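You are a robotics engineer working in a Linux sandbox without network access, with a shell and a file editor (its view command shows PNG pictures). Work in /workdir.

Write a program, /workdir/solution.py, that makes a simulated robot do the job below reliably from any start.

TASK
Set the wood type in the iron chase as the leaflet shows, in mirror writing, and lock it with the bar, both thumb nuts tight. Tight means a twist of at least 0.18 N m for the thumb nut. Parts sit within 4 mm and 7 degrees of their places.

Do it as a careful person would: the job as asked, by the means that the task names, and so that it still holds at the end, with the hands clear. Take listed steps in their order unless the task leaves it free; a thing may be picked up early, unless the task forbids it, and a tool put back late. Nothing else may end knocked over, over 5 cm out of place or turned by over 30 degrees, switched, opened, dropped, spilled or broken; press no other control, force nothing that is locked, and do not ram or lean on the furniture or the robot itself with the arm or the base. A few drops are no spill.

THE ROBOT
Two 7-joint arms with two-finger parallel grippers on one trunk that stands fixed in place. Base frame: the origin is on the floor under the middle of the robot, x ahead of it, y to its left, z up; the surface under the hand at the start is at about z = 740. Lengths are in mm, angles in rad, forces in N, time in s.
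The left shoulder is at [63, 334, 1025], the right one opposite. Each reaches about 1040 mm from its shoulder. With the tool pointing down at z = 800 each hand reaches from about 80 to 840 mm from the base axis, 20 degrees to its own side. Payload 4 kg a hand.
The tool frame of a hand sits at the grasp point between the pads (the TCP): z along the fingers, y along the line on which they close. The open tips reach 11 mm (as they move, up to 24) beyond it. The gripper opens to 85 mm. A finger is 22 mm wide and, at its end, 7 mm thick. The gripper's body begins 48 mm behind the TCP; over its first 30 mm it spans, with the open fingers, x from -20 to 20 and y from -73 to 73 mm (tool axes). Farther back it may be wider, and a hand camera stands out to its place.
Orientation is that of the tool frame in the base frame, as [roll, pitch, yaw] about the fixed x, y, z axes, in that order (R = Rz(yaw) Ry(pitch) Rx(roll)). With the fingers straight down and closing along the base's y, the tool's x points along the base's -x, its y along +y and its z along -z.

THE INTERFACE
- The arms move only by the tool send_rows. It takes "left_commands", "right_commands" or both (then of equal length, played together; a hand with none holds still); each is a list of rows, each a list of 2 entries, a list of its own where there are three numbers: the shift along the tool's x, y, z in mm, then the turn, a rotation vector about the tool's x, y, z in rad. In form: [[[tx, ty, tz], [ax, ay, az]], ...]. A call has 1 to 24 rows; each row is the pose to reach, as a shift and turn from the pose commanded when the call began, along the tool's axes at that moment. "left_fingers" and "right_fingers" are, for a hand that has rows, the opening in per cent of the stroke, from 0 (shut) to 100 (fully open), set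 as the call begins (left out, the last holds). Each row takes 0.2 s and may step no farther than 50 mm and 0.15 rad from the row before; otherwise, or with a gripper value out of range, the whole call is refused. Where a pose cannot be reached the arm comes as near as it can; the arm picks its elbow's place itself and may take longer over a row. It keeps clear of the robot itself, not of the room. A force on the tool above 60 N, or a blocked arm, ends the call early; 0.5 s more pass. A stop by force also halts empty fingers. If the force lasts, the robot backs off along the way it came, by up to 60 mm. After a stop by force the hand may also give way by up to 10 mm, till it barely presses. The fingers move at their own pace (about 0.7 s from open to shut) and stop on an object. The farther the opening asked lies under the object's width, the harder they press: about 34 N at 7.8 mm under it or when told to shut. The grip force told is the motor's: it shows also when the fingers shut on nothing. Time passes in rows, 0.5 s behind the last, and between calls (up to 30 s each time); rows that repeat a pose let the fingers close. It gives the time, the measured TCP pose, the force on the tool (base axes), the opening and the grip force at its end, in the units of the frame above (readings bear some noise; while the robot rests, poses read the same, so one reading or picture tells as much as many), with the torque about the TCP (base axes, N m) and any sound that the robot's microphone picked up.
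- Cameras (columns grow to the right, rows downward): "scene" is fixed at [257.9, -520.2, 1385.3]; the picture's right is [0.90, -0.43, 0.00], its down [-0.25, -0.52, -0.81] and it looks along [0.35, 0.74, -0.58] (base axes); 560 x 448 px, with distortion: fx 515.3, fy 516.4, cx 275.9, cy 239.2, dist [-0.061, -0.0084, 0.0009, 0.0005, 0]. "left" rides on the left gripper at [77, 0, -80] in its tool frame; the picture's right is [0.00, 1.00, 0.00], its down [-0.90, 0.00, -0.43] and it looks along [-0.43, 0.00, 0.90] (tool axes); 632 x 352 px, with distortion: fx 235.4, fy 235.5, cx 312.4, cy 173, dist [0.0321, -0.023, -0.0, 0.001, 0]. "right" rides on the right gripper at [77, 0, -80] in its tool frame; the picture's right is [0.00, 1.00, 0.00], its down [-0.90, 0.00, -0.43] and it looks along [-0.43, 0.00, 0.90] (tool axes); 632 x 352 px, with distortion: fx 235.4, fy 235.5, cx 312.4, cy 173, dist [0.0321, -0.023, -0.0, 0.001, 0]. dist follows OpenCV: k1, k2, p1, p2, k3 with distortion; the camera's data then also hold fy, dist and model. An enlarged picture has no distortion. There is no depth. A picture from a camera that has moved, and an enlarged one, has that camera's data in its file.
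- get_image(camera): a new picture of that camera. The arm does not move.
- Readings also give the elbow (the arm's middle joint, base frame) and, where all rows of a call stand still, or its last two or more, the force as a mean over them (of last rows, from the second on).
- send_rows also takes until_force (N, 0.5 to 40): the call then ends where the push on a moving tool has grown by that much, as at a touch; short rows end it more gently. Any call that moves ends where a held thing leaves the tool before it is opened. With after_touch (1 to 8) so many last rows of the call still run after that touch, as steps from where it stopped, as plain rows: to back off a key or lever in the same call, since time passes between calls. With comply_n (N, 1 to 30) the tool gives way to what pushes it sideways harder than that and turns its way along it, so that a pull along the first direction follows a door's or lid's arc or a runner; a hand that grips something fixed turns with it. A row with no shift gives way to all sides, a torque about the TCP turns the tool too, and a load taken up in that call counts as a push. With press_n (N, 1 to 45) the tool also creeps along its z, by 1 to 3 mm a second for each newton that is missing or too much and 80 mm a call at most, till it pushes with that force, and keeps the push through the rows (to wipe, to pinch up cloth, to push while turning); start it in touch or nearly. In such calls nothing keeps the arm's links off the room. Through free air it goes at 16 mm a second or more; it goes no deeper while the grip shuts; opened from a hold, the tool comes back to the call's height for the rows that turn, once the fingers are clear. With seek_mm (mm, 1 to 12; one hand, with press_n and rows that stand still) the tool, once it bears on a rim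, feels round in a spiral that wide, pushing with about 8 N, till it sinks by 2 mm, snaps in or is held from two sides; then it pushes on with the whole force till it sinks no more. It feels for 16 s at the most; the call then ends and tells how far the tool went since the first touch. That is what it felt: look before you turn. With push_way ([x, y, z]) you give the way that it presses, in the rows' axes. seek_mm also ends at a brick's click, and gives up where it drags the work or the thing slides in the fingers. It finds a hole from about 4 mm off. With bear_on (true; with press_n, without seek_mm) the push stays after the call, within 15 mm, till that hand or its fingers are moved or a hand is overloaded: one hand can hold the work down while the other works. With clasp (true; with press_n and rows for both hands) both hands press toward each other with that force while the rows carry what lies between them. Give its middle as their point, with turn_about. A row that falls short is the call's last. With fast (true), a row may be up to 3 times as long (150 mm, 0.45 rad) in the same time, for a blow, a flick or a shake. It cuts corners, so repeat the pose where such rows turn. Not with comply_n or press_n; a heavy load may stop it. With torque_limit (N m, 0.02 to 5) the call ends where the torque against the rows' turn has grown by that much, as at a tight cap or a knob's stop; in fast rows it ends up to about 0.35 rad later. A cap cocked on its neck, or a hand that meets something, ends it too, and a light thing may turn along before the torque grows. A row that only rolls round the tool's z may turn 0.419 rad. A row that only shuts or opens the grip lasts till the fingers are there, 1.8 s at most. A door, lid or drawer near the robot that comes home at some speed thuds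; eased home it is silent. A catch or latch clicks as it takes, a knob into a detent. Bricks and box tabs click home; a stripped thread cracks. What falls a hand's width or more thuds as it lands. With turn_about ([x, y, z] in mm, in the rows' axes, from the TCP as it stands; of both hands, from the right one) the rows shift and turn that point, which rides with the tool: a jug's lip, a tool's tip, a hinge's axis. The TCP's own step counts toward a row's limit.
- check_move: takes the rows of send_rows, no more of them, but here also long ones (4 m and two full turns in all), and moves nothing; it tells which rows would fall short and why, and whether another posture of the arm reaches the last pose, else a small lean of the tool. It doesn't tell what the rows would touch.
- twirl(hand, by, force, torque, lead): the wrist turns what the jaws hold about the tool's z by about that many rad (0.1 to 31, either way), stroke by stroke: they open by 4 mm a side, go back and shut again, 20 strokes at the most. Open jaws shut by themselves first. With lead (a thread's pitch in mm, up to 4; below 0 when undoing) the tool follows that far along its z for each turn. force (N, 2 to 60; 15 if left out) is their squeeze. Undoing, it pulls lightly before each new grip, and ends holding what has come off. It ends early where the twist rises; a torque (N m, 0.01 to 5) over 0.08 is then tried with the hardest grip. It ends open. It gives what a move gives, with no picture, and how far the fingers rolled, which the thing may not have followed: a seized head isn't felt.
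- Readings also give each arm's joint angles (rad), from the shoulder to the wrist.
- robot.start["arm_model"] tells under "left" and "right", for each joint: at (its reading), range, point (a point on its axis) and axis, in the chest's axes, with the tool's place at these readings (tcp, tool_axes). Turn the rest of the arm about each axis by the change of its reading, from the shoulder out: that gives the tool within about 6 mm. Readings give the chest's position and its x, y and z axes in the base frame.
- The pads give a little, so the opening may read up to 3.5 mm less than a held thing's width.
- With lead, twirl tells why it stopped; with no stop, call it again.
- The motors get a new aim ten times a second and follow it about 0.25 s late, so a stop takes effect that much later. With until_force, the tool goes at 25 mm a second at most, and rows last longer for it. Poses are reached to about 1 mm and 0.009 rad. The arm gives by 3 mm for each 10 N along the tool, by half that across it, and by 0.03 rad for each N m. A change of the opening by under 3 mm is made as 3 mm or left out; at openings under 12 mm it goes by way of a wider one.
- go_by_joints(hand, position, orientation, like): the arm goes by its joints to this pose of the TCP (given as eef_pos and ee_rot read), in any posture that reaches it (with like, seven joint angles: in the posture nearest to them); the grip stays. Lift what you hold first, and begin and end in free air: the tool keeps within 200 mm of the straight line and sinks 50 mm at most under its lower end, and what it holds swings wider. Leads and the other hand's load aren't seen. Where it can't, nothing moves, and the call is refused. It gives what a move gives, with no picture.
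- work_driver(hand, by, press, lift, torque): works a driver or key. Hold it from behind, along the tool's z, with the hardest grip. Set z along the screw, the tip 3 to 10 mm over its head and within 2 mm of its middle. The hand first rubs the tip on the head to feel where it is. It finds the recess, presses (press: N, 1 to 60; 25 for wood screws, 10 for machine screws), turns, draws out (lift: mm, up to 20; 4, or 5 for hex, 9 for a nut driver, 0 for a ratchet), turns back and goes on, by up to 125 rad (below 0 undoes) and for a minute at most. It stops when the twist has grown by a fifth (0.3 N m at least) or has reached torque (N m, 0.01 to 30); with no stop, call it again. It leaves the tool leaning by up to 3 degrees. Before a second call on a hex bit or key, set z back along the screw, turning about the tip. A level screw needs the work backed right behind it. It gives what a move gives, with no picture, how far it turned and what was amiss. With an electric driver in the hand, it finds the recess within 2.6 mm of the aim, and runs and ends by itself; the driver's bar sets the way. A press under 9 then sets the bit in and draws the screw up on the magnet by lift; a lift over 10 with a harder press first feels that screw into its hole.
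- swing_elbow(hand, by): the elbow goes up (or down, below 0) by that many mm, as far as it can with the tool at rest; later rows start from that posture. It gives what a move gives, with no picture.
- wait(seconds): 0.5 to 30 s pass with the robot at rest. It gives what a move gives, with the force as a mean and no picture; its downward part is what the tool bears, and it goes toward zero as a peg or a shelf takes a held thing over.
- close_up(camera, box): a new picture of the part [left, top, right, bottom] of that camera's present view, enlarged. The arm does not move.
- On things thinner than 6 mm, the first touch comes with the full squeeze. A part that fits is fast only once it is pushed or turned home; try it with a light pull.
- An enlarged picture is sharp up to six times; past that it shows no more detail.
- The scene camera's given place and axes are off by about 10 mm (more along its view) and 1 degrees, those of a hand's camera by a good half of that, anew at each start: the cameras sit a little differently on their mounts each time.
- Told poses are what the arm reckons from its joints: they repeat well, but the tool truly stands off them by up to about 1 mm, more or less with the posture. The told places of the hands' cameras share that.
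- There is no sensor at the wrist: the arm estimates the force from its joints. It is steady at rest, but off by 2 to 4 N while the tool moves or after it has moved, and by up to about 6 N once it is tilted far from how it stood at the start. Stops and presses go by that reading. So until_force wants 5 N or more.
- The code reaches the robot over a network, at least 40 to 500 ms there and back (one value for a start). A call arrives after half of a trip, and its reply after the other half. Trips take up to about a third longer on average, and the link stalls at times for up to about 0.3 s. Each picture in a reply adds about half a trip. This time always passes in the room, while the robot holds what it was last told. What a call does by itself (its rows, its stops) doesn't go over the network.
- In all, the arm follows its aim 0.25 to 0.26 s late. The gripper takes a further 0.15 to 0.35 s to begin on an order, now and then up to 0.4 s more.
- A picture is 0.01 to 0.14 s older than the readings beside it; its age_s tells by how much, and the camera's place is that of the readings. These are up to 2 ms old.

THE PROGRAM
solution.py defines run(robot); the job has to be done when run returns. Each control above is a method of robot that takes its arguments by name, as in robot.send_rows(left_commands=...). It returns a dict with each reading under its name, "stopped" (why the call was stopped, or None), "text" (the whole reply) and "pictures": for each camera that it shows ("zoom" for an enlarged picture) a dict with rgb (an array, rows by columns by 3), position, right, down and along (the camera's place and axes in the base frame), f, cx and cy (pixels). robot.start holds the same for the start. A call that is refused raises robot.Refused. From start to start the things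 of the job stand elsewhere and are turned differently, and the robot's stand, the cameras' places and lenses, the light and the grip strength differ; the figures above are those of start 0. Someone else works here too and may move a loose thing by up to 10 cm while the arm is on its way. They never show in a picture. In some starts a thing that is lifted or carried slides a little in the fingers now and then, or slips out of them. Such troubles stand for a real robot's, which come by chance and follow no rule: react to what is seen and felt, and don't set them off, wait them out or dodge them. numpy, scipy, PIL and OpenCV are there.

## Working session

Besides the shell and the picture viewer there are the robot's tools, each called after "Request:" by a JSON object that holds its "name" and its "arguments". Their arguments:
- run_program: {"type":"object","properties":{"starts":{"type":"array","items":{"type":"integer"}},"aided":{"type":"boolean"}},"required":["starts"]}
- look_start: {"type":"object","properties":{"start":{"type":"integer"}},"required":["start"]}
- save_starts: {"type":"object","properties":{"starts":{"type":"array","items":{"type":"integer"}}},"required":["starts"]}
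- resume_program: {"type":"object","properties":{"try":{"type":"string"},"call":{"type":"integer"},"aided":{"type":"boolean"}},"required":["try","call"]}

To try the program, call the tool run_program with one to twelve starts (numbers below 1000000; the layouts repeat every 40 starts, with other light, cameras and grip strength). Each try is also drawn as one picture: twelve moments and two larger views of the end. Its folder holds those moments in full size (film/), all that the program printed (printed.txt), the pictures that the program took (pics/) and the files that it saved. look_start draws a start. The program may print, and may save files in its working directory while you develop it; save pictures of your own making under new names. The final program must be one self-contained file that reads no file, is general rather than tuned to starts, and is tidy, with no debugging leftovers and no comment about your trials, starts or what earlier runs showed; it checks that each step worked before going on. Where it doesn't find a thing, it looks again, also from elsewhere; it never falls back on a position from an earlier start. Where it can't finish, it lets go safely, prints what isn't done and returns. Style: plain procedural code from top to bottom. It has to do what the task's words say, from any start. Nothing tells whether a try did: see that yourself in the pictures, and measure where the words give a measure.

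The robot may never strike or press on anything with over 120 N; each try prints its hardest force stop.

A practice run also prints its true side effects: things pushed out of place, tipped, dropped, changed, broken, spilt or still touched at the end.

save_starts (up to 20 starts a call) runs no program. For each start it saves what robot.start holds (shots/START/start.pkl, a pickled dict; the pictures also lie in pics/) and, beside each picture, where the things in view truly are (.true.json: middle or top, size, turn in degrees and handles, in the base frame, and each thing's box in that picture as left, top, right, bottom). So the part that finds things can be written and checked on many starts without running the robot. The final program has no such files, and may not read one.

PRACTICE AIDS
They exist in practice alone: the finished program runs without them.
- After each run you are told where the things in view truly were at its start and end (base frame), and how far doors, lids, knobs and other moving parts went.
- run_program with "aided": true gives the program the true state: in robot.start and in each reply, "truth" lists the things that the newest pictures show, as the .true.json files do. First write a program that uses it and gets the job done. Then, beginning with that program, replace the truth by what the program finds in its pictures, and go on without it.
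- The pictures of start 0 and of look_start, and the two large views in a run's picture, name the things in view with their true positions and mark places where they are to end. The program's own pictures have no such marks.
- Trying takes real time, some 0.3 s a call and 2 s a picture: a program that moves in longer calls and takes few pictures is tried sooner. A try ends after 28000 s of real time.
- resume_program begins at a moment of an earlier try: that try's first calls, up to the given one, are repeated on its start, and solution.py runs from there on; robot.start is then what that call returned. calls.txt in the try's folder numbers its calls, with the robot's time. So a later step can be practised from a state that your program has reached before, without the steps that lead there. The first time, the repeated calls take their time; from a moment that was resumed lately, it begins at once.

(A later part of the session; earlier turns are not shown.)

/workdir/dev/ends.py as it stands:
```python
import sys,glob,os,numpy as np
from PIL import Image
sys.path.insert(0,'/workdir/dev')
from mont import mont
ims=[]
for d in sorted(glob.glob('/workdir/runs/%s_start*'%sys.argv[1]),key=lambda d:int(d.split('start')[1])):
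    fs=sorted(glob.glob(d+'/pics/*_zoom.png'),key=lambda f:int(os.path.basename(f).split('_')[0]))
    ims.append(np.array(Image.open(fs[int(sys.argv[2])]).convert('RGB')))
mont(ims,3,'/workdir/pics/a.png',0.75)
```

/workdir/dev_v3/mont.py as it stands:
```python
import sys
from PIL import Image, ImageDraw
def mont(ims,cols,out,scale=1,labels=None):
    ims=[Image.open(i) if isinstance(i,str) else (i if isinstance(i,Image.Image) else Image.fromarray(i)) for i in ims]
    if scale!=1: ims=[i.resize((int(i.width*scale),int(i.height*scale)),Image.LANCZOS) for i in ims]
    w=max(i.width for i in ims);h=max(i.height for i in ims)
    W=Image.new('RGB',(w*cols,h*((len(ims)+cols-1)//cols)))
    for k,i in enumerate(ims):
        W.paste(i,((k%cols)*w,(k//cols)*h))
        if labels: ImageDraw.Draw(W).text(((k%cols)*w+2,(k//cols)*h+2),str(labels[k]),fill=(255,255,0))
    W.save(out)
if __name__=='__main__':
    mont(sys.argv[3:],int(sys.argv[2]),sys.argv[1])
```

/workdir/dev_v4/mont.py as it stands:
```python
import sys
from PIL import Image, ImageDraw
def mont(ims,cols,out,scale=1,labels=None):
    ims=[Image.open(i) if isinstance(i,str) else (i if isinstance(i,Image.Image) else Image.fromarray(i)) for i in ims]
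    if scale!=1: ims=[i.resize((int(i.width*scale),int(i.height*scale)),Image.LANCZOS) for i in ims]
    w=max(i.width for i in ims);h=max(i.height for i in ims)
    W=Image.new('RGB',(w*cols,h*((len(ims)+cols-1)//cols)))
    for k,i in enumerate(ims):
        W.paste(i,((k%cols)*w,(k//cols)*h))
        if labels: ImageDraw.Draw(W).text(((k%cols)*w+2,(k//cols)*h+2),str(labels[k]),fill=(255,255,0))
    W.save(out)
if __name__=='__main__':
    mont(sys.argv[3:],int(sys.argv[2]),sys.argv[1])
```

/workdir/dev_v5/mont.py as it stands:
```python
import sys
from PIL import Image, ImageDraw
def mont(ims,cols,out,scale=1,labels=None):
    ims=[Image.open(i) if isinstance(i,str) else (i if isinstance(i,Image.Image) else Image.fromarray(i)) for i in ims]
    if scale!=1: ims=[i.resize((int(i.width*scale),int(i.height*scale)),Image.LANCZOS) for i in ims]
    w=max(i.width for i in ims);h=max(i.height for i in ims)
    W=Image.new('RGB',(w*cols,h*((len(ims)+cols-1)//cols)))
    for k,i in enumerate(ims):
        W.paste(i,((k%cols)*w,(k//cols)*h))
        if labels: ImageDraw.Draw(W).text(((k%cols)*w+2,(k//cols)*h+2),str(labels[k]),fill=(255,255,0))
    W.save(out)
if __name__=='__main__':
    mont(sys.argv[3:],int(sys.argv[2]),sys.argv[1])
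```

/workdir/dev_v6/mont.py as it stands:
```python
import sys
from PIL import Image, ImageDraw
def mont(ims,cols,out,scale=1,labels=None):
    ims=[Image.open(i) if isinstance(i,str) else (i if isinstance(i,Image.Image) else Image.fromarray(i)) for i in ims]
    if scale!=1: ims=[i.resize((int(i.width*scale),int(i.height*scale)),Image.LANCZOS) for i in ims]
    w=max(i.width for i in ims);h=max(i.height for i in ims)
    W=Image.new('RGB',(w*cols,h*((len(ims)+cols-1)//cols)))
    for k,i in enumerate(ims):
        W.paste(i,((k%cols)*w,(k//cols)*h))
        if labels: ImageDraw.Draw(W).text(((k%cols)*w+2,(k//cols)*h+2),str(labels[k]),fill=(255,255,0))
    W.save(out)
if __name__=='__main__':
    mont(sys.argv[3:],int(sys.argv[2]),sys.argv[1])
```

Request:
{"name": "run_program", "arguments": {"starts": [30,31,32,33,34,35,36,37,38,39]}}

```text
start 30: the program ran to its end; ended at 1888 s after 1001 calls; force stops 0; side effects: none; picture: runs/053_start30/film.png
truly, at the start (base frame, mm): iron chase middle [635.0, 60.0, 763.0], turned -90.0 degrees; letter t block middle [649.0, 340.0, 752.0], turned -91.0 degrees; letter h block middle [451.0, -102.0, 751.0], turned -104.0 degrees; letter a block middle [763.0, 188.0, 761.0], turned 89.0 degrees; letter n block middle [773.0, 28.0, 761.0], turned 170.0 degrees; letter k block middle [499.0, 127.0, 761.0], turned 103.0 degrees; red leaf block middle [598.0, 179.0, 761.0], turned 119.0 degrees; letter y block middle [707.0, -128.0, 761.0], turned -90.0 degrees; letter o block middle [722.0, 204.0, 761.0], turned 164.0 degrees; letter u block middle [655.0, 248.0, 761.0], turned -36.0 degrees; green leaf block middle [542.0, -107.0, 761.0], turned -143.0 degrees; locking bar middle [378.0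, 141.0, 754.0], turned -1.0 degrees; thumb nut middle [428.0, 122.0, 748.0], turned 107.0 degrees; thumb nut middle [432.0, -44.0, 748.0], turned -126.0 degrees; yellow leaf blotter middle [527.0, -263.0, 763.0], turned -90.0 degrees; press lid middle [625.0, -263.0, 767.0], turned -90.0 degrees
truly, at the end (base frame, mm): iron chase middle [635.0, 58.0, 763.0], turned -90.0 degrees; letter t block middle [660.0, 0.0, 769.0], turned -90.0 degrees; letter h block middle [660.0, 21.0, 769.0], turned 90.0 degrees; letter a block middle [660.0, 44.0, 769.0], turned -90.0 degrees; letter n block middle [659.0, 68.0, 769.0], turned 90.0 degrees; letter k block middle [659.0, 90.0, 769.0], turned -91.0 degrees; red leaf block middle [611.0, 2.0, 769.0], turned -90.0 degrees; letter y block middle [611.0, 25.0, 769.0], turned -90.0 degrees; letter o block middle [612.0, 46.0, 769.0], turned 90.0 degrees; letter u block middle [612.0, 67.0, 769.0], turned -90.0 degrees; green leaf block middle [612.0, 89.0, 769.0], turned -90.0 degrees; locking bar middle [636.0, 114.0, 772.0], turned -90.0 degrees; thumb nut middle [704.0, 114.0, 780.0], turned 7.0 degrees; thumb nut middle [568.0, 114.0, 780.0], turned -47.0 degrees; wing nut middle [530.0, -392.0, 758.0], turned 0.0 degrees; yellow leaf blotter middle [527.0, -263.0, 763.0], turned -90.0 degrees
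A part is not in its place yet and is taken again: bar.
A part is not in its place yet and is taken again: bar.
A part is not in its place yet and is taken again: bar.
A part is not in its place yet and is taken again: bar.
A part is not in its place yet and is taken again: bar.
A part is not in its place yet and is taken again: bar.
A part is not in its place yet and is taken again: bar.
A part is not in its place yet and is taken again: bar.
A part is not in its place yet and is taken again: bar.
The type is set and locked, both thumb nuts tight.

start 31: the program ran to its end; ended at 1300 s after 659 calls; force stops 0; side effects: none; picture: runs/053_start31/film.png
truly, at the start (base frame, mm): iron chase middle [635.0, 160.0, 763.0], turned -90.0 degrees; letter t block middle [661.0, 456.0, 752.0], turned -102.0 degrees; letter h block middle [422.0, 96.0, 752.0], turned -71.0 degrees; letter a block middle [400.0, 381.0, 752.0], turned 17.0 degrees; letter n block middle [798.0, 105.0, 751.0], turned -159.0 degrees; letter k block middle [739.0, 295.0, 761.0], turned 23.0 degrees; red leaf block middle [611.0, 322.0, 761.0], turned 176.0 degrees; letter y block middle [727.0, 15.0, 761.0], turned -40.0 degrees; letter o block middle [791.0, 286.0, 752.0], turned 178.0 degrees; letter u block middle [718.0, 460.0, 752.0], turned 44.0 degrees; green leaf block middle [753.0, 146.0, 761.0], turned 58.0 degrees; locking bar middle [489.0, 109.0, 763.0], turned 3.0 degrees; thumb nut middle [536.0, 42.0, 757.0], turned 61.0 degrees; thumb nut middle [784.0, 11.0, 749.0], turned -31.0 degrees; yellow leaf blotter middle [527.0, -163.0, 763.0], turned -90.0 degrees; press lid middle [625.0, -163.0, 767.0], turned -90.0 degrees
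truly, at the end (base frame, mm): iron chase middle [634.0, 158.0, 763.0], turned -90.0 degrees; letter t block middle [658.0, 100.0, 769.0], turned -90.0 degrees; letter h block middle [658.0, 121.0, 769.0], turned -90.0 degrees; letter a block middle [658.0, 144.0, 769.0], turned -90.0 degrees; letter n block middle [658.0, 168.0, 769.0], turned -90.0 degrees; letter k block middle [658.0, 190.0, 769.0], turned -90.0 degrees; red leaf block middle [610.0, 102.0, 769.0], turned -90.0 degrees; letter y block middle [610.0, 125.0, 769.0], turned -90.0 degrees; letter o block middle [611.0, 146.0, 769.0], turned -90.0 degrees; letter u block middle [610.0, 167.0, 769.0], turned -90.0 degrees; green leaf block middle [610.0, 189.0, 769.0], turned -90.0 degrees; locking bar middle [634.0, 214.0, 772.0], turned -90.0 degrees; thumb nut middle [702.0, 214.0, 780.0], turned -19.0 degrees; thumb nut middle [566.0, 214.0, 780.0], turned -59.0 degrees; steel washer middle [530.0, -349.0, 760.0], turned -90.0 degrees; steel washer middle [530.0, -401.0, 760.0], turned -90.0 degrees
The type is set and locked, both thumb nuts tight.

start 32: the program ran to its end; ended at 1518 s after 800 calls; force stops 0; side effects: none; picture: runs/053_start32/film.png
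truly, at the start (base frame, mm): iron chase middle [635.0, 60.0, 763.0], turned -90.0 degrees; letter t block middle [414.0, 255.0, 752.0], turned 139.0 degrees; letter h block middle [435.0, -61.0, 752.0], turned 166.0 degrees; letter a block middle [637.0, 246.0, 761.0], turned 71.0 degrees; letter n block middle [707.0, -110.0, 761.0], turned 19.0 degrees; letter k block middle [708.0, 314.0, 752.0], turned -83.0 degrees; red leaf block middle [544.0, 304.0, 753.0], turned 21.0 degrees; letter y block middle [800.0, 76.0, 753.0], turned 66.0 degrees; letter o block middle [788.0, -31.0, 756.0], turned 48.0 degrees; letter u block middle [520.0, 370.0, 752.0], turned 77.0 degrees; green leaf block middle [766.0, -94.0, 761.0], turned 139.0 degrees; locking bar middle [499.0, 106.0, 763.0], turned -10.0 degrees; thumb nut middle [389.0, 129.0, 748.0], turned 166.0 degrees; thumb nut middle [486.0, -30.0, 757.0], turned 91.0 degrees; yellow leaf blotter middle [527.0, -263.0, 763.0], turned -90.0 degrees; blue project board middle [625.0, 60.0, 744.0], turned -90.0 degrees
truly, at the end (base frame, mm): iron chase middle [636.0, 62.0, 763.0], turned -90.0 degrees; letter t block middle [660.0, 4.0, 769.0], turned -90.0 degrees; letter h block middle [660.0, 25.0, 769.0], turned 90.0 degrees; letter a block middle [660.0, 48.0, 769.0], turned -90.0 degrees; letter n block middle [659.0, 71.0, 769.0], turned 90.0 degrees; letter k block middle [660.0, 93.0, 769.0], turned -90.0 degrees; red leaf block middle [612.0, 5.0, 769.0], turned -90.0 degrees; letter y block middle [612.0, 28.0, 769.0], turned -90.0 degrees; letter o block middle [612.0, 50.0, 769.0], turned -90.0 degrees; letter u block middle [611.0, 70.0, 769.0], turned -90.0 degrees; green leaf block middle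 [611.0, 92.0, 769.0], turned -90.0 degrees; locking bar middle [636.0, 117.0, 772.0], turned -90.0 degrees; thumb nut middle [568.0, 117.0, 780.0], turned 61.0 degrees; thumb nut middle [704.0, 117.0, 780.0], turned 7.0 degrees; wing nut middle [530.0, -392.0, 758.0], turned 0.0 degrees; yellow leaf blotter middle [527.0, -263.0, 763.0], turned -90.0 degrees
The type is set and locked, both thumb nuts tight.

start 33: the program ran to its end; ended at 1447 s after 725 calls; force stops 0; side effects: none; picture: runs/053_start33/film.png
truly, at the start (base frame, mm): iron chase middle [685.0, 110.0, 763.0], turned -90.0 degrees; letter t block middle [439.0, 87.0, 752.0], turned 127.0 degrees; letter h block middle [541.0, 69.0, 761.0], turned -138.0 degrees; letter a block middle [462.0, 324.0, 752.0], turned 40.0 degrees; letter n block middle [514.0, -23.0, 757.0], turned 129.0 degrees; letter k block middle [537.0, 243.0, 761.0], turned 29.0 degrees; red leaf block middle [816.0, 174.0, 761.0], turned 107.0 degrees; letter y block middle [803.0, 14.0, 761.0], turned 78.0 degrees; letter o block middle [684.0, -70.0, 761.0], turned -98.0 degrees; letter u block middle [495.0, 143.0, 752.0], turned 17.0 degrees; green leaf block middle [608.0, 230.0, 761.0], turned -47.0 degrees; locking bar middle [699.0, 416.0, 754.0], turned -139.0 degrees; thumb nut middle [447.0, 212.0, 748.0], turned -157.0 degrees; thumb nut middle [683.0, -9.0, 757.0], turned 14.0 degrees; yellow leaf blotter middle [577.0, -213.0, 763.0], turned -90.0 degrees; press lid middle [675.0, -213.0, 767.0], turned -90.0 degrees
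truly, at the end (base frame, mm): iron chase middle [685.0, 111.0, 763.0], turned -90.0 degrees; letter t block middle [708.0, 53.0, 769.0], turned -90.0 degrees; letter h block middle [709.0, 74.0, 769.0], turned -90.0 degrees; letter a block middle [709.0, 97.0, 769.0], turned -90.0 degrees; letter n block middle [709.0, 120.0, 769.0], turned -90.0 degrees; letter k block middle [710.0, 142.0, 769.0], turned -90.0 degrees; red leaf block middle [661.0, 55.0, 769.0], turned -90.0 degrees; letter y block middle [661.0, 77.0, 769.0], turned -90.0 degrees; letter o block middle [661.0, 99.0, 769.0], turned -90.0 degrees; letter u block middle [661.0, 119.0, 769.0], turned -90.0 degrees; green leaf block middle [662.0, 141.0, 769.0], turned -90.0 degrees; locking bar middle [686.0, 166.0, 772.0], turned 90.0 degrees; thumb nut middle [617.0, 167.0, 780.0], turned 95.0 degrees; thumb nut middle [753.0, 166.0, 780.0], turned -39.0 degrees; steel washer middle [580.0, -399.0, 760.0], turned -90.0 degrees; wing nut middle [580.0, -342.0, 758.0], turned 0.0 degrees
A part has slipped out of the fingers.
A part is not in its place yet and is taken again: U.
A part was not picked up and is looked for again: bar.
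The type is set and locked, both thumb nuts tight.

start 34: the program ran to its end; ended at 1479 s after 715 calls; force stops 0; side effects: none; picture: runs/053_start34/film.png
truly, at the start (base frame, mm): iron chase middle [653.0, 89.0, 763.0], turned -81.0 degrees; letter t block middle [791.0, 198.0, 752.0], turned -12.0 degrees; letter h block middle [417.0, -148.0, 752.0], turned -157.0 degrees; letter a block middle [496.0, 266.0, 761.0], turned 87.0 degrees; letter n block middle [790.0, 44.0, 756.0], turned 121.0 degrees; letter k block middle [580.0, 342.0, 752.0], turned -161.0 degrees; red leaf block middle [690.0, 316.0, 752.0], turned -69.0 degrees; letter y block middle [640.0, -48.0, 761.0], turned -84.0 degrees; letter o block middle [806.0, -108.0, 753.0], turned -84.0 degrees; letter u block middle [651.0, 244.0, 761.0], turned 86.0 degrees; green leaf block middle [580.0, -116.0, 761.0], turned 173.0 degrees; locking bar middle [450.0, 74.0, 757.0], turned 155.0 degrees; thumb nut middle [467.0, 189.0, 749.0], turned 173.0 degrees; thumb nut middle [529.0, -128.0, 757.0], turned 95.0 degrees; yellow leaf blotter middle [527.0, -263.0, 763.0], turned -90.0 degrees; blue project board middle [625.0, 60.0, 744.0], turned -90.0 degrees
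truly, at the end (base frame, mm): iron chase middle [652.0, 89.0, 763.0], turned -81.0 degrees; letter t block middle [685.0, 35.0, 769.0], turned -82.0 degrees; letter h block middle [682.0, 56.0, 769.0], turned -82.0 degrees; letter a block middle [678.0, 79.0, 769.0], turned -82.0 degrees; letter n block middle [675.0, 102.0, 769.0], turned -82.0 degrees; letter k block middle [672.0, 124.0, 769.0], turned -82.0 degrees; red leaf block middle [637.0, 29.0, 769.0], turned -81.0 degrees; letter y block middle [634.0, 52.0, 769.0], turned -81.0 degrees; letter o block middle [631.0, 73.0, 769.0], turned 99.0 degrees; letter u block middle [627.0, 93.0, 769.0], turned -81.0 degrees; green leaf block middle [624.0, 115.0, 769.0], turned -81.0 degrees; locking bar middle [644.0, 144.0, 772.0], turned 99.0 degrees; thumb nut middle [577.0, 134.0, 780.0], turned 32.0 degrees; thumb nut middle [711.0, 154.0, 780.0], turned 154.0 degrees; wing nut middle [530.0, -392.0, 758.0], turned 0.0 degrees; yellow leaf blotter middle [527.0, -263.0, 763.0], turned -90.0 degrees
A part was not picked up and is looked for again: Y.
The type is set and locked, both thumb nuts tight.

start 35: the program ran to its end; ended at 1477 s after 757 calls; force stops 0; side effects: none; picture: runs/053_start35/film.png
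truly, at the start (base frame, mm): iron chase middle [635.0, 60.0, 763.0], turned -90.0 degrees; letter t block middle [600.0, 250.0, 761.0], turned 173.0 degrees; letter h block middle [692.0, -128.0, 761.0], turned -95.0 degrees; letter a block middle [691.0, -68.0, 761.0], turned -20.0 degrees; letter n block middle [754.0, -14.0, 761.0], turned 162.0 degrees; letter k block middle [643.0, 266.0, 761.0], turned -134.0 degrees; red leaf block middle [429.0, 56.0, 752.0], turned -56.0 degrees; letter y block middle [788.0, -113.0, 756.0], turned -54.0 degrees; letter o block middle [762.0, 182.0, 761.0], turned 11.0 degrees; letter u block middle [742.0, 275.0, 761.0], turned -176.0 degrees; green leaf block middle [805.0, -68.0, 752.0], turned 124.0 degrees; locking bar middle [509.0, 199.0, 763.0], turned 90.0 degrees; thumb nut middle [531.0, -64.0, 757.0], turned 98.0 degrees; thumb nut middle [434.0, -68.0, 748.0], turned -161.0 degrees; yellow leaf blotter middle [527.0, -263.0, 763.0], turned -90.0 degrees; blue project board middle [625.0, 60.0, 744.0], turned -90.0 degrees
truly, at the end (base frame, mm): iron chase middle [635.0, 60.0, 763.0], turned -90.0 degrees; letter t block middle [658.0, 2.0, 769.0], turned -90.0 degrees; letter h block middle [658.0, 23.0, 769.0], turned -90.0 degrees; letter a block middle [659.0, 46.0, 769.0], turned -90.0 degrees; letter n block middle [659.0, 70.0, 769.0], turned 90.0 degrees; letter k block middle [658.0, 92.0, 769.0], turned -90.0 degrees; red leaf block middle [610.0, 4.0, 769.0], turned -90.0 degrees; letter y block middle [610.0, 27.0, 769.0], turned -90.0 degrees; letter o block middle [611.0, 48.0, 769.0], turned -90.0 degrees; letter u block middle [610.0, 69.0, 769.0], turned -90.0 degrees; green leaf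 block middle [611.0, 91.0, 769.0], turned -90.0 degrees; locking bar middle [635.0, 116.0, 772.0], turned -90.0 degrees; thumb nut middle [703.0, 116.0, 780.0], turned 178.0 degrees; thumb nut middle [567.0, 116.0, 780.0], turned 136.0 degrees; wing nut middle [530.0, -392.0, 758.0], turned 0.0 degrees; yellow leaf blotter middle [527.0, -263.0, 763.0], turned -90.0 degrees
A part was not picked up and is looked for again: bar.
A part has slipped out of the fingers.
A part was not picked up and is looked for again: bar.
The type is set and locked, both thumb nuts tight.

start 36: the program ran to its end; ended at 1409 s after 748 calls; force stops 0; side effects: none; picture: runs/053_start36/film.png
truly, at the start (base frame, mm): iron chase middle [685.0, 110.0, 763.0], turned -90.0 degrees; letter t block middle [672.0, 387.0, 752.0], turned 45.0 degrees; letter h block middle [644.0, -42.0, 761.0], turned -177.0 degrees; letter a block middle [568.0, 241.0, 761.0], turned 62.0 degrees; letter n block middle [818.0, 211.0, 761.0], turned 80.0 degrees; letter k block middle [459.0, 180.0, 752.0], turned 27.0 degrees; red leaf block middle [809.0, 255.0, 761.0], turned 134.0 degrees; letter y block middle [846.0, 129.0, 751.0], turned -8.0 degrees; letter o block middle [460.0, 102.0, 752.0], turned 146.0 degrees; letter u block middle [493.0, 209.0, 750.0], turned 65.0 degrees; green leaf block middle [707.0, -41.0, 761.0], turned -167.0 degrees; locking bar middle [578.0, 314.0, 763.0], turned 104.0 degrees; thumb nut middle [464.0, -5.0, 748.0], turned 106.0 degrees; thumb nut middle [415.0, 26.0, 748.0], turned -85.0 degrees; yellow leaf blotter middle [577.0, -213.0, 763.0], turned -90.0 degrees; press lid middle [675.0, -213.0, 767.0], turned -90.0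 degrees
truly, at the end (base frame, mm): iron chase middle [684.0, 111.0, 763.0], turned -90.0 degrees; letter t block middle [708.0, 53.0, 769.0], turned -90.0 degrees; letter h block middle [709.0, 74.0, 769.0], turned 90.0 degrees; letter a block middle [708.0, 97.0, 769.0], turned -90.0 degrees; letter n block middle [709.0, 121.0, 769.0], turned 90.0 degrees; letter k block middle [708.0, 143.0, 769.0], turned -90.0 degrees; red leaf block middle [660.0, 55.0, 769.0], turned -90.0 degrees; letter y block middle [661.0, 77.0, 769.0], turned -90.0 degrees; letter o block middle [660.0, 99.0, 769.0], turned 90.0 degrees; letter u block middle [660.0, 119.0, 769.0], turned -90.0 degrees; green leaf block middle [660.0, 141.0, 769.0], turned -90.0 degrees; locking bar middle [684.0, 167.0, 772.0], turned -90.0 degrees; thumb nut middle [616.0, 166.0, 780.0], turned 27.0 degrees; thumb nut middle [752.0, 167.0, 780.0], turned -170.0 degrees; wing nut middle [580.0, -342.0, 758.0], turned 0.0 degrees; yellow leaf blotter middle [577.0, -213.0, 763.0], turned -90.0 degrees
The type is set and locked, both thumb nuts tight.

start 37: the program ran to its end; ended at 1211 s after 686 calls; force stops 0; side effects: none; picture: runs/053_start37/film.png
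truly, at the start (base frame, mm): iron chase middle [635.0, 60.0, 763.0], turned -90.0 degrees; letter t block middle [504.0, 256.0, 761.0], turned -11.0 degrees; letter h block middle [420.0, -157.0, 752.0], turned 58.0 degrees; letter a block middle [620.0, 229.0, 761.0], turned -136.0 degrees; letter n block middle [726.0, -117.0, 761.0], turned 62.0 degrees; letter k block middle [427.0, 123.0, 752.0], turned -95.0 degrees; red leaf block middle [670.0, 207.0, 761.0], turned -36.0 degrees; letter y block middle [497.0, -90.0, 761.0], turned -9.0 degrees; letter o block middle [772.0, 4.0, 761.0], turned -58.0 degrees; letter u block middle [514.0, 335.0, 752.0], turned 123.0 degrees; green leaf block middle [520.0, -16.0, 761.0], turned -169.0 degrees; locking bar middle [663.0, 365.0, 754.0], turned 57.0 degrees; thumb nut middle [382.0, 145.0, 748.0], turned 100.0 degrees; thumb nut middle [509.0, 182.0, 757.0], turned -11.0 degrees; yellow leaf blotter middle [527.0, -263.0, 763.0], turned -90.0 degrees; blue project board middle [625.0, 60.0, 744.0], turned -90.0 degrees
truly, at the end (base frame, mm): iron chase middle [635.0, 59.0, 763.0], turned -90.0 degrees; letter t block middle [659.0, 1.0, 769.0], turned -90.0 degrees; letter h block middle [659.0, 22.0, 769.0], turned 90.0 degrees; letter a block middle [659.0, 45.0, 769.0], turned -90.0 degrees; letter n block middle [660.0, 69.0, 769.0], turned 90.0 degrees; letter k block middle [660.0, 91.0, 769.0], turned -90.0 degrees; red leaf block middle [611.0, 3.0, 769.0], turned -90.0 degrees; letter y block middle [611.0, 26.0, 769.0], turned -90.0 degrees; letter o block middle [612.0, 47.0, 769.0], turned 90.0 degrees; letter u block middle [612.0, 68.0, 769.0], turned -90.0 degrees; green leaf block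 middle [612.0, 90.0, 769.0], turned -90.0 degrees; locking bar middle [636.0, 114.0, 772.0], turned 90.0 degrees; thumb nut middle [703.0, 115.0, 780.0], turned -19.0 degrees; thumb nut middle [567.0, 115.0, 780.0], turned -83.0 degrees; wing nut middle [530.0, -392.0, 758.0], turned 0.0 degrees; yellow leaf blotter middle [527.0, -263.0, 763.0], turned -90.0 degrees
A part was not picked up and is looked for again: red leaf.
A part has slipped out of the fingers.
A part is not in its place yet and is taken again: nut.
The type is set and locked, both thumb nuts tight.

start 38: the program ran to its end; ended at 1375 s after 643 calls; force stops 0; side effects: none; picture: runs/053_start38/film.png
truly, at the start (base frame, mm): iron chase middle [635.0, 60.0, 763.0], turned -90.0 degrees; letter t block middle [699.0, 293.0, 756.0], turned -163.0 degrees; letter h block middle [362.0, -2.0, 752.0], turned -111.0 degrees; letter a block middle [770.0, -106.0, 761.0], turned 166.0 degrees; letter n block middle [806.0, 134.0, 751.0], turned 72.0 degrees; letter k block middle [423.0, 179.0, 752.0], turned -31.0 degrees; red leaf block middle [359.0, 200.0, 752.0], turned 98.0 degrees; letter y block middle [572.0, -131.0, 761.0], turned -159.0 degrees; letter o block middle [498.0, 0.0, 761.0], turned 103.0 degrees; letter u block middle [623.0, 351.0, 752.0], turned 13.0 degrees; green leaf block middle [792.0, 179.0, 752.0], turned 177.0 degrees; locking bar middle [423.0, 23.0, 754.0], turned 175.0 degrees; thumb nut middle [746.0, 177.0, 757.0], turned 115.0 degrees; thumb nut middle [369.0, 150.0, 748.0], turned 33.0 degrees; yellow leaf blotter middle [527.0, -263.0, 763.0], turned -90.0 degrees; press lid middle [625.0, -263.0, 767.0], turned -90.0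 degrees
truly, at the end (base frame, mm): iron chase middle [636.0, 59.0, 763.0], turned -90.0 degrees; letter t block middle [660.0, 1.0, 769.0], turned -90.0 degrees; letter h block middle [660.0, 22.0, 769.0], turned -90.0 degrees; letter a block middle [659.0, 45.0, 769.0], turned -90.0 degrees; letter n block middle [660.0, 68.0, 769.0], turned -90.0 degrees; letter k block middle [660.0, 90.0, 769.0], turned -90.0 degrees; red leaf block middle [612.0, 3.0, 769.0], turned -91.0 degrees; letter y block middle [612.0, 26.0, 769.0], turned -90.0 degrees; letter o block middle [612.0, 47.0, 769.0], turned 90.0 degrees; letter u block middle [612.0, 68.0, 769.0], turned -90.0 degrees; green leaf block middle [612.0, 90.0, 769.0], turned -90.0 degrees; locking bar middle [636.0, 114.0, 772.0], turned 90.0 degrees; thumb nut middle [704.0, 114.0, 780.0], turned -94.0 degrees; thumb nut middle [568.0, 115.0, 780.0], turned -46.0 degrees; wing nut middle [530.0, -392.0, 758.0], turned 0.0 degrees; yellow leaf blotter middle [527.0, -263.0, 763.0], turned -90.0 degrees
The type is set and locked, both thumb nuts tight.

start 39: the program ran to its end; ended at 1135 s after 596 calls; force stops 0; side effects: none; picture: runs/053_start39/film.png
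truly, at the start (base frame, mm): iron chase middle [635.0, 60.0, 763.0], turned -90.0 degrees; letter t block middle [649.0, 191.0, 761.0], turned 170.0 degrees; letter h block middle [399.0, 20.0, 752.0], turned 155.0 degrees; letter a block middle [735.0, 312.0, 752.0], turned -96.0 degrees; letter n block middle [477.0, -40.0, 761.0], turned 66.0 degrees; letter k block middle [577.0, 219.0, 761.0], turned 36.0 degrees; red leaf block middle [746.0, 249.0, 761.0], turned -128.0 degrees; letter y block middle [766.0, 19.0, 761.0], turned -151.0 degrees; letter o block middle [681.0, -116.0, 761.0], turned -53.0 degrees; letter u block middle [522.0, 42.0, 761.0], turned -63.0 degrees; green leaf block middle [792.0, -41.0, 752.0], turned 173.0 degrees; locking bar middle [477.0, 173.0, 763.0], turned -159.0 degrees; thumb nut middle [573.0, 271.0, 757.0], turned -50.0 degrees; thumb nut middle [476.0, -112.0, 757.0], turned 173.0 degrees; yellow leaf blotter middle [527.0, -263.0, 763.0], turned -90.0 degrees; blue project board middle [625.0, 60.0, 744.0], turned -90.0 degrees
truly, at the end (base frame, mm): iron chase middle [636.0, 61.0, 763.0], turned -90.0 degrees; letter t block middle [659.0, 3.0, 769.0], turned -90.0 degrees; letter h block middle [660.0, 24.0, 769.0], turned 90.0 degrees; letter a block middle [659.0, 47.0, 769.0], turned -90.0 degrees; letter n block middle [660.0, 70.0, 769.0], turned 90.0 degrees; letter k block middle [660.0, 92.0, 769.0], turned -90.0 degrees; red leaf block middle [612.0, 5.0, 769.0], turned -90.0 degrees; letter y block middle [612.0, 28.0, 769.0], turned -90.0 degrees; letter o block middle [612.0, 49.0, 769.0], turned -90.0 degrees; letter u block middle [612.0, 69.0, 769.0], turned -90.0 degrees; green leaf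 block middle [612.0, 92.0, 769.0], turned -90.0 degrees; locking bar middle [636.0, 117.0, 772.0], turned -91.0 degrees; thumb nut middle [568.0, 117.0, 780.0], turned -171.0 degrees; thumb nut middle [704.0, 116.0, 780.0], turned -114.0 degrees; wing nut middle [530.0, -392.0, 758.0], turned 0.0 degrees; yellow leaf blotter middle [527.0, -263.0, 763.0], turned -90.0 degrees
A part was not picked up and is looked for again: H.
The type is set and locked, both thumb nuts tight.
```

```bash
cd /workdir && md5sum solution.py && wc -l solution.py && python dev/ends.py 053 -2; ls runs/053_start30 | head; cat runs/053_start30/printed.txt | head -40; wc -l runs/053_start30/calls.txt
```

```text
e439d4a04f6ae98c3b1ed27a8607b995  solution.py
1810 solution.py
calls.txt
film
film.png
pics
printed.txt
solution.py
A part is not in its place yet and is taken again: bar.
A part is not in its place yet and is taken again: bar.
A part is not in its place yet and is taken again: bar.
A part is not in its place yet and is taken again: bar.
A part is not in its place yet and is taken again: bar.
A part is not in its place yet and is taken again: bar.
A part is not in its place yet and is taken again: bar.
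A part is not in its place yet and is taken again: bar.
A part is not in its place yet and is taken again: bar.
The type is set and locked, both thumb nuts tight.
1001 runs/053_start30/calls.txt
```

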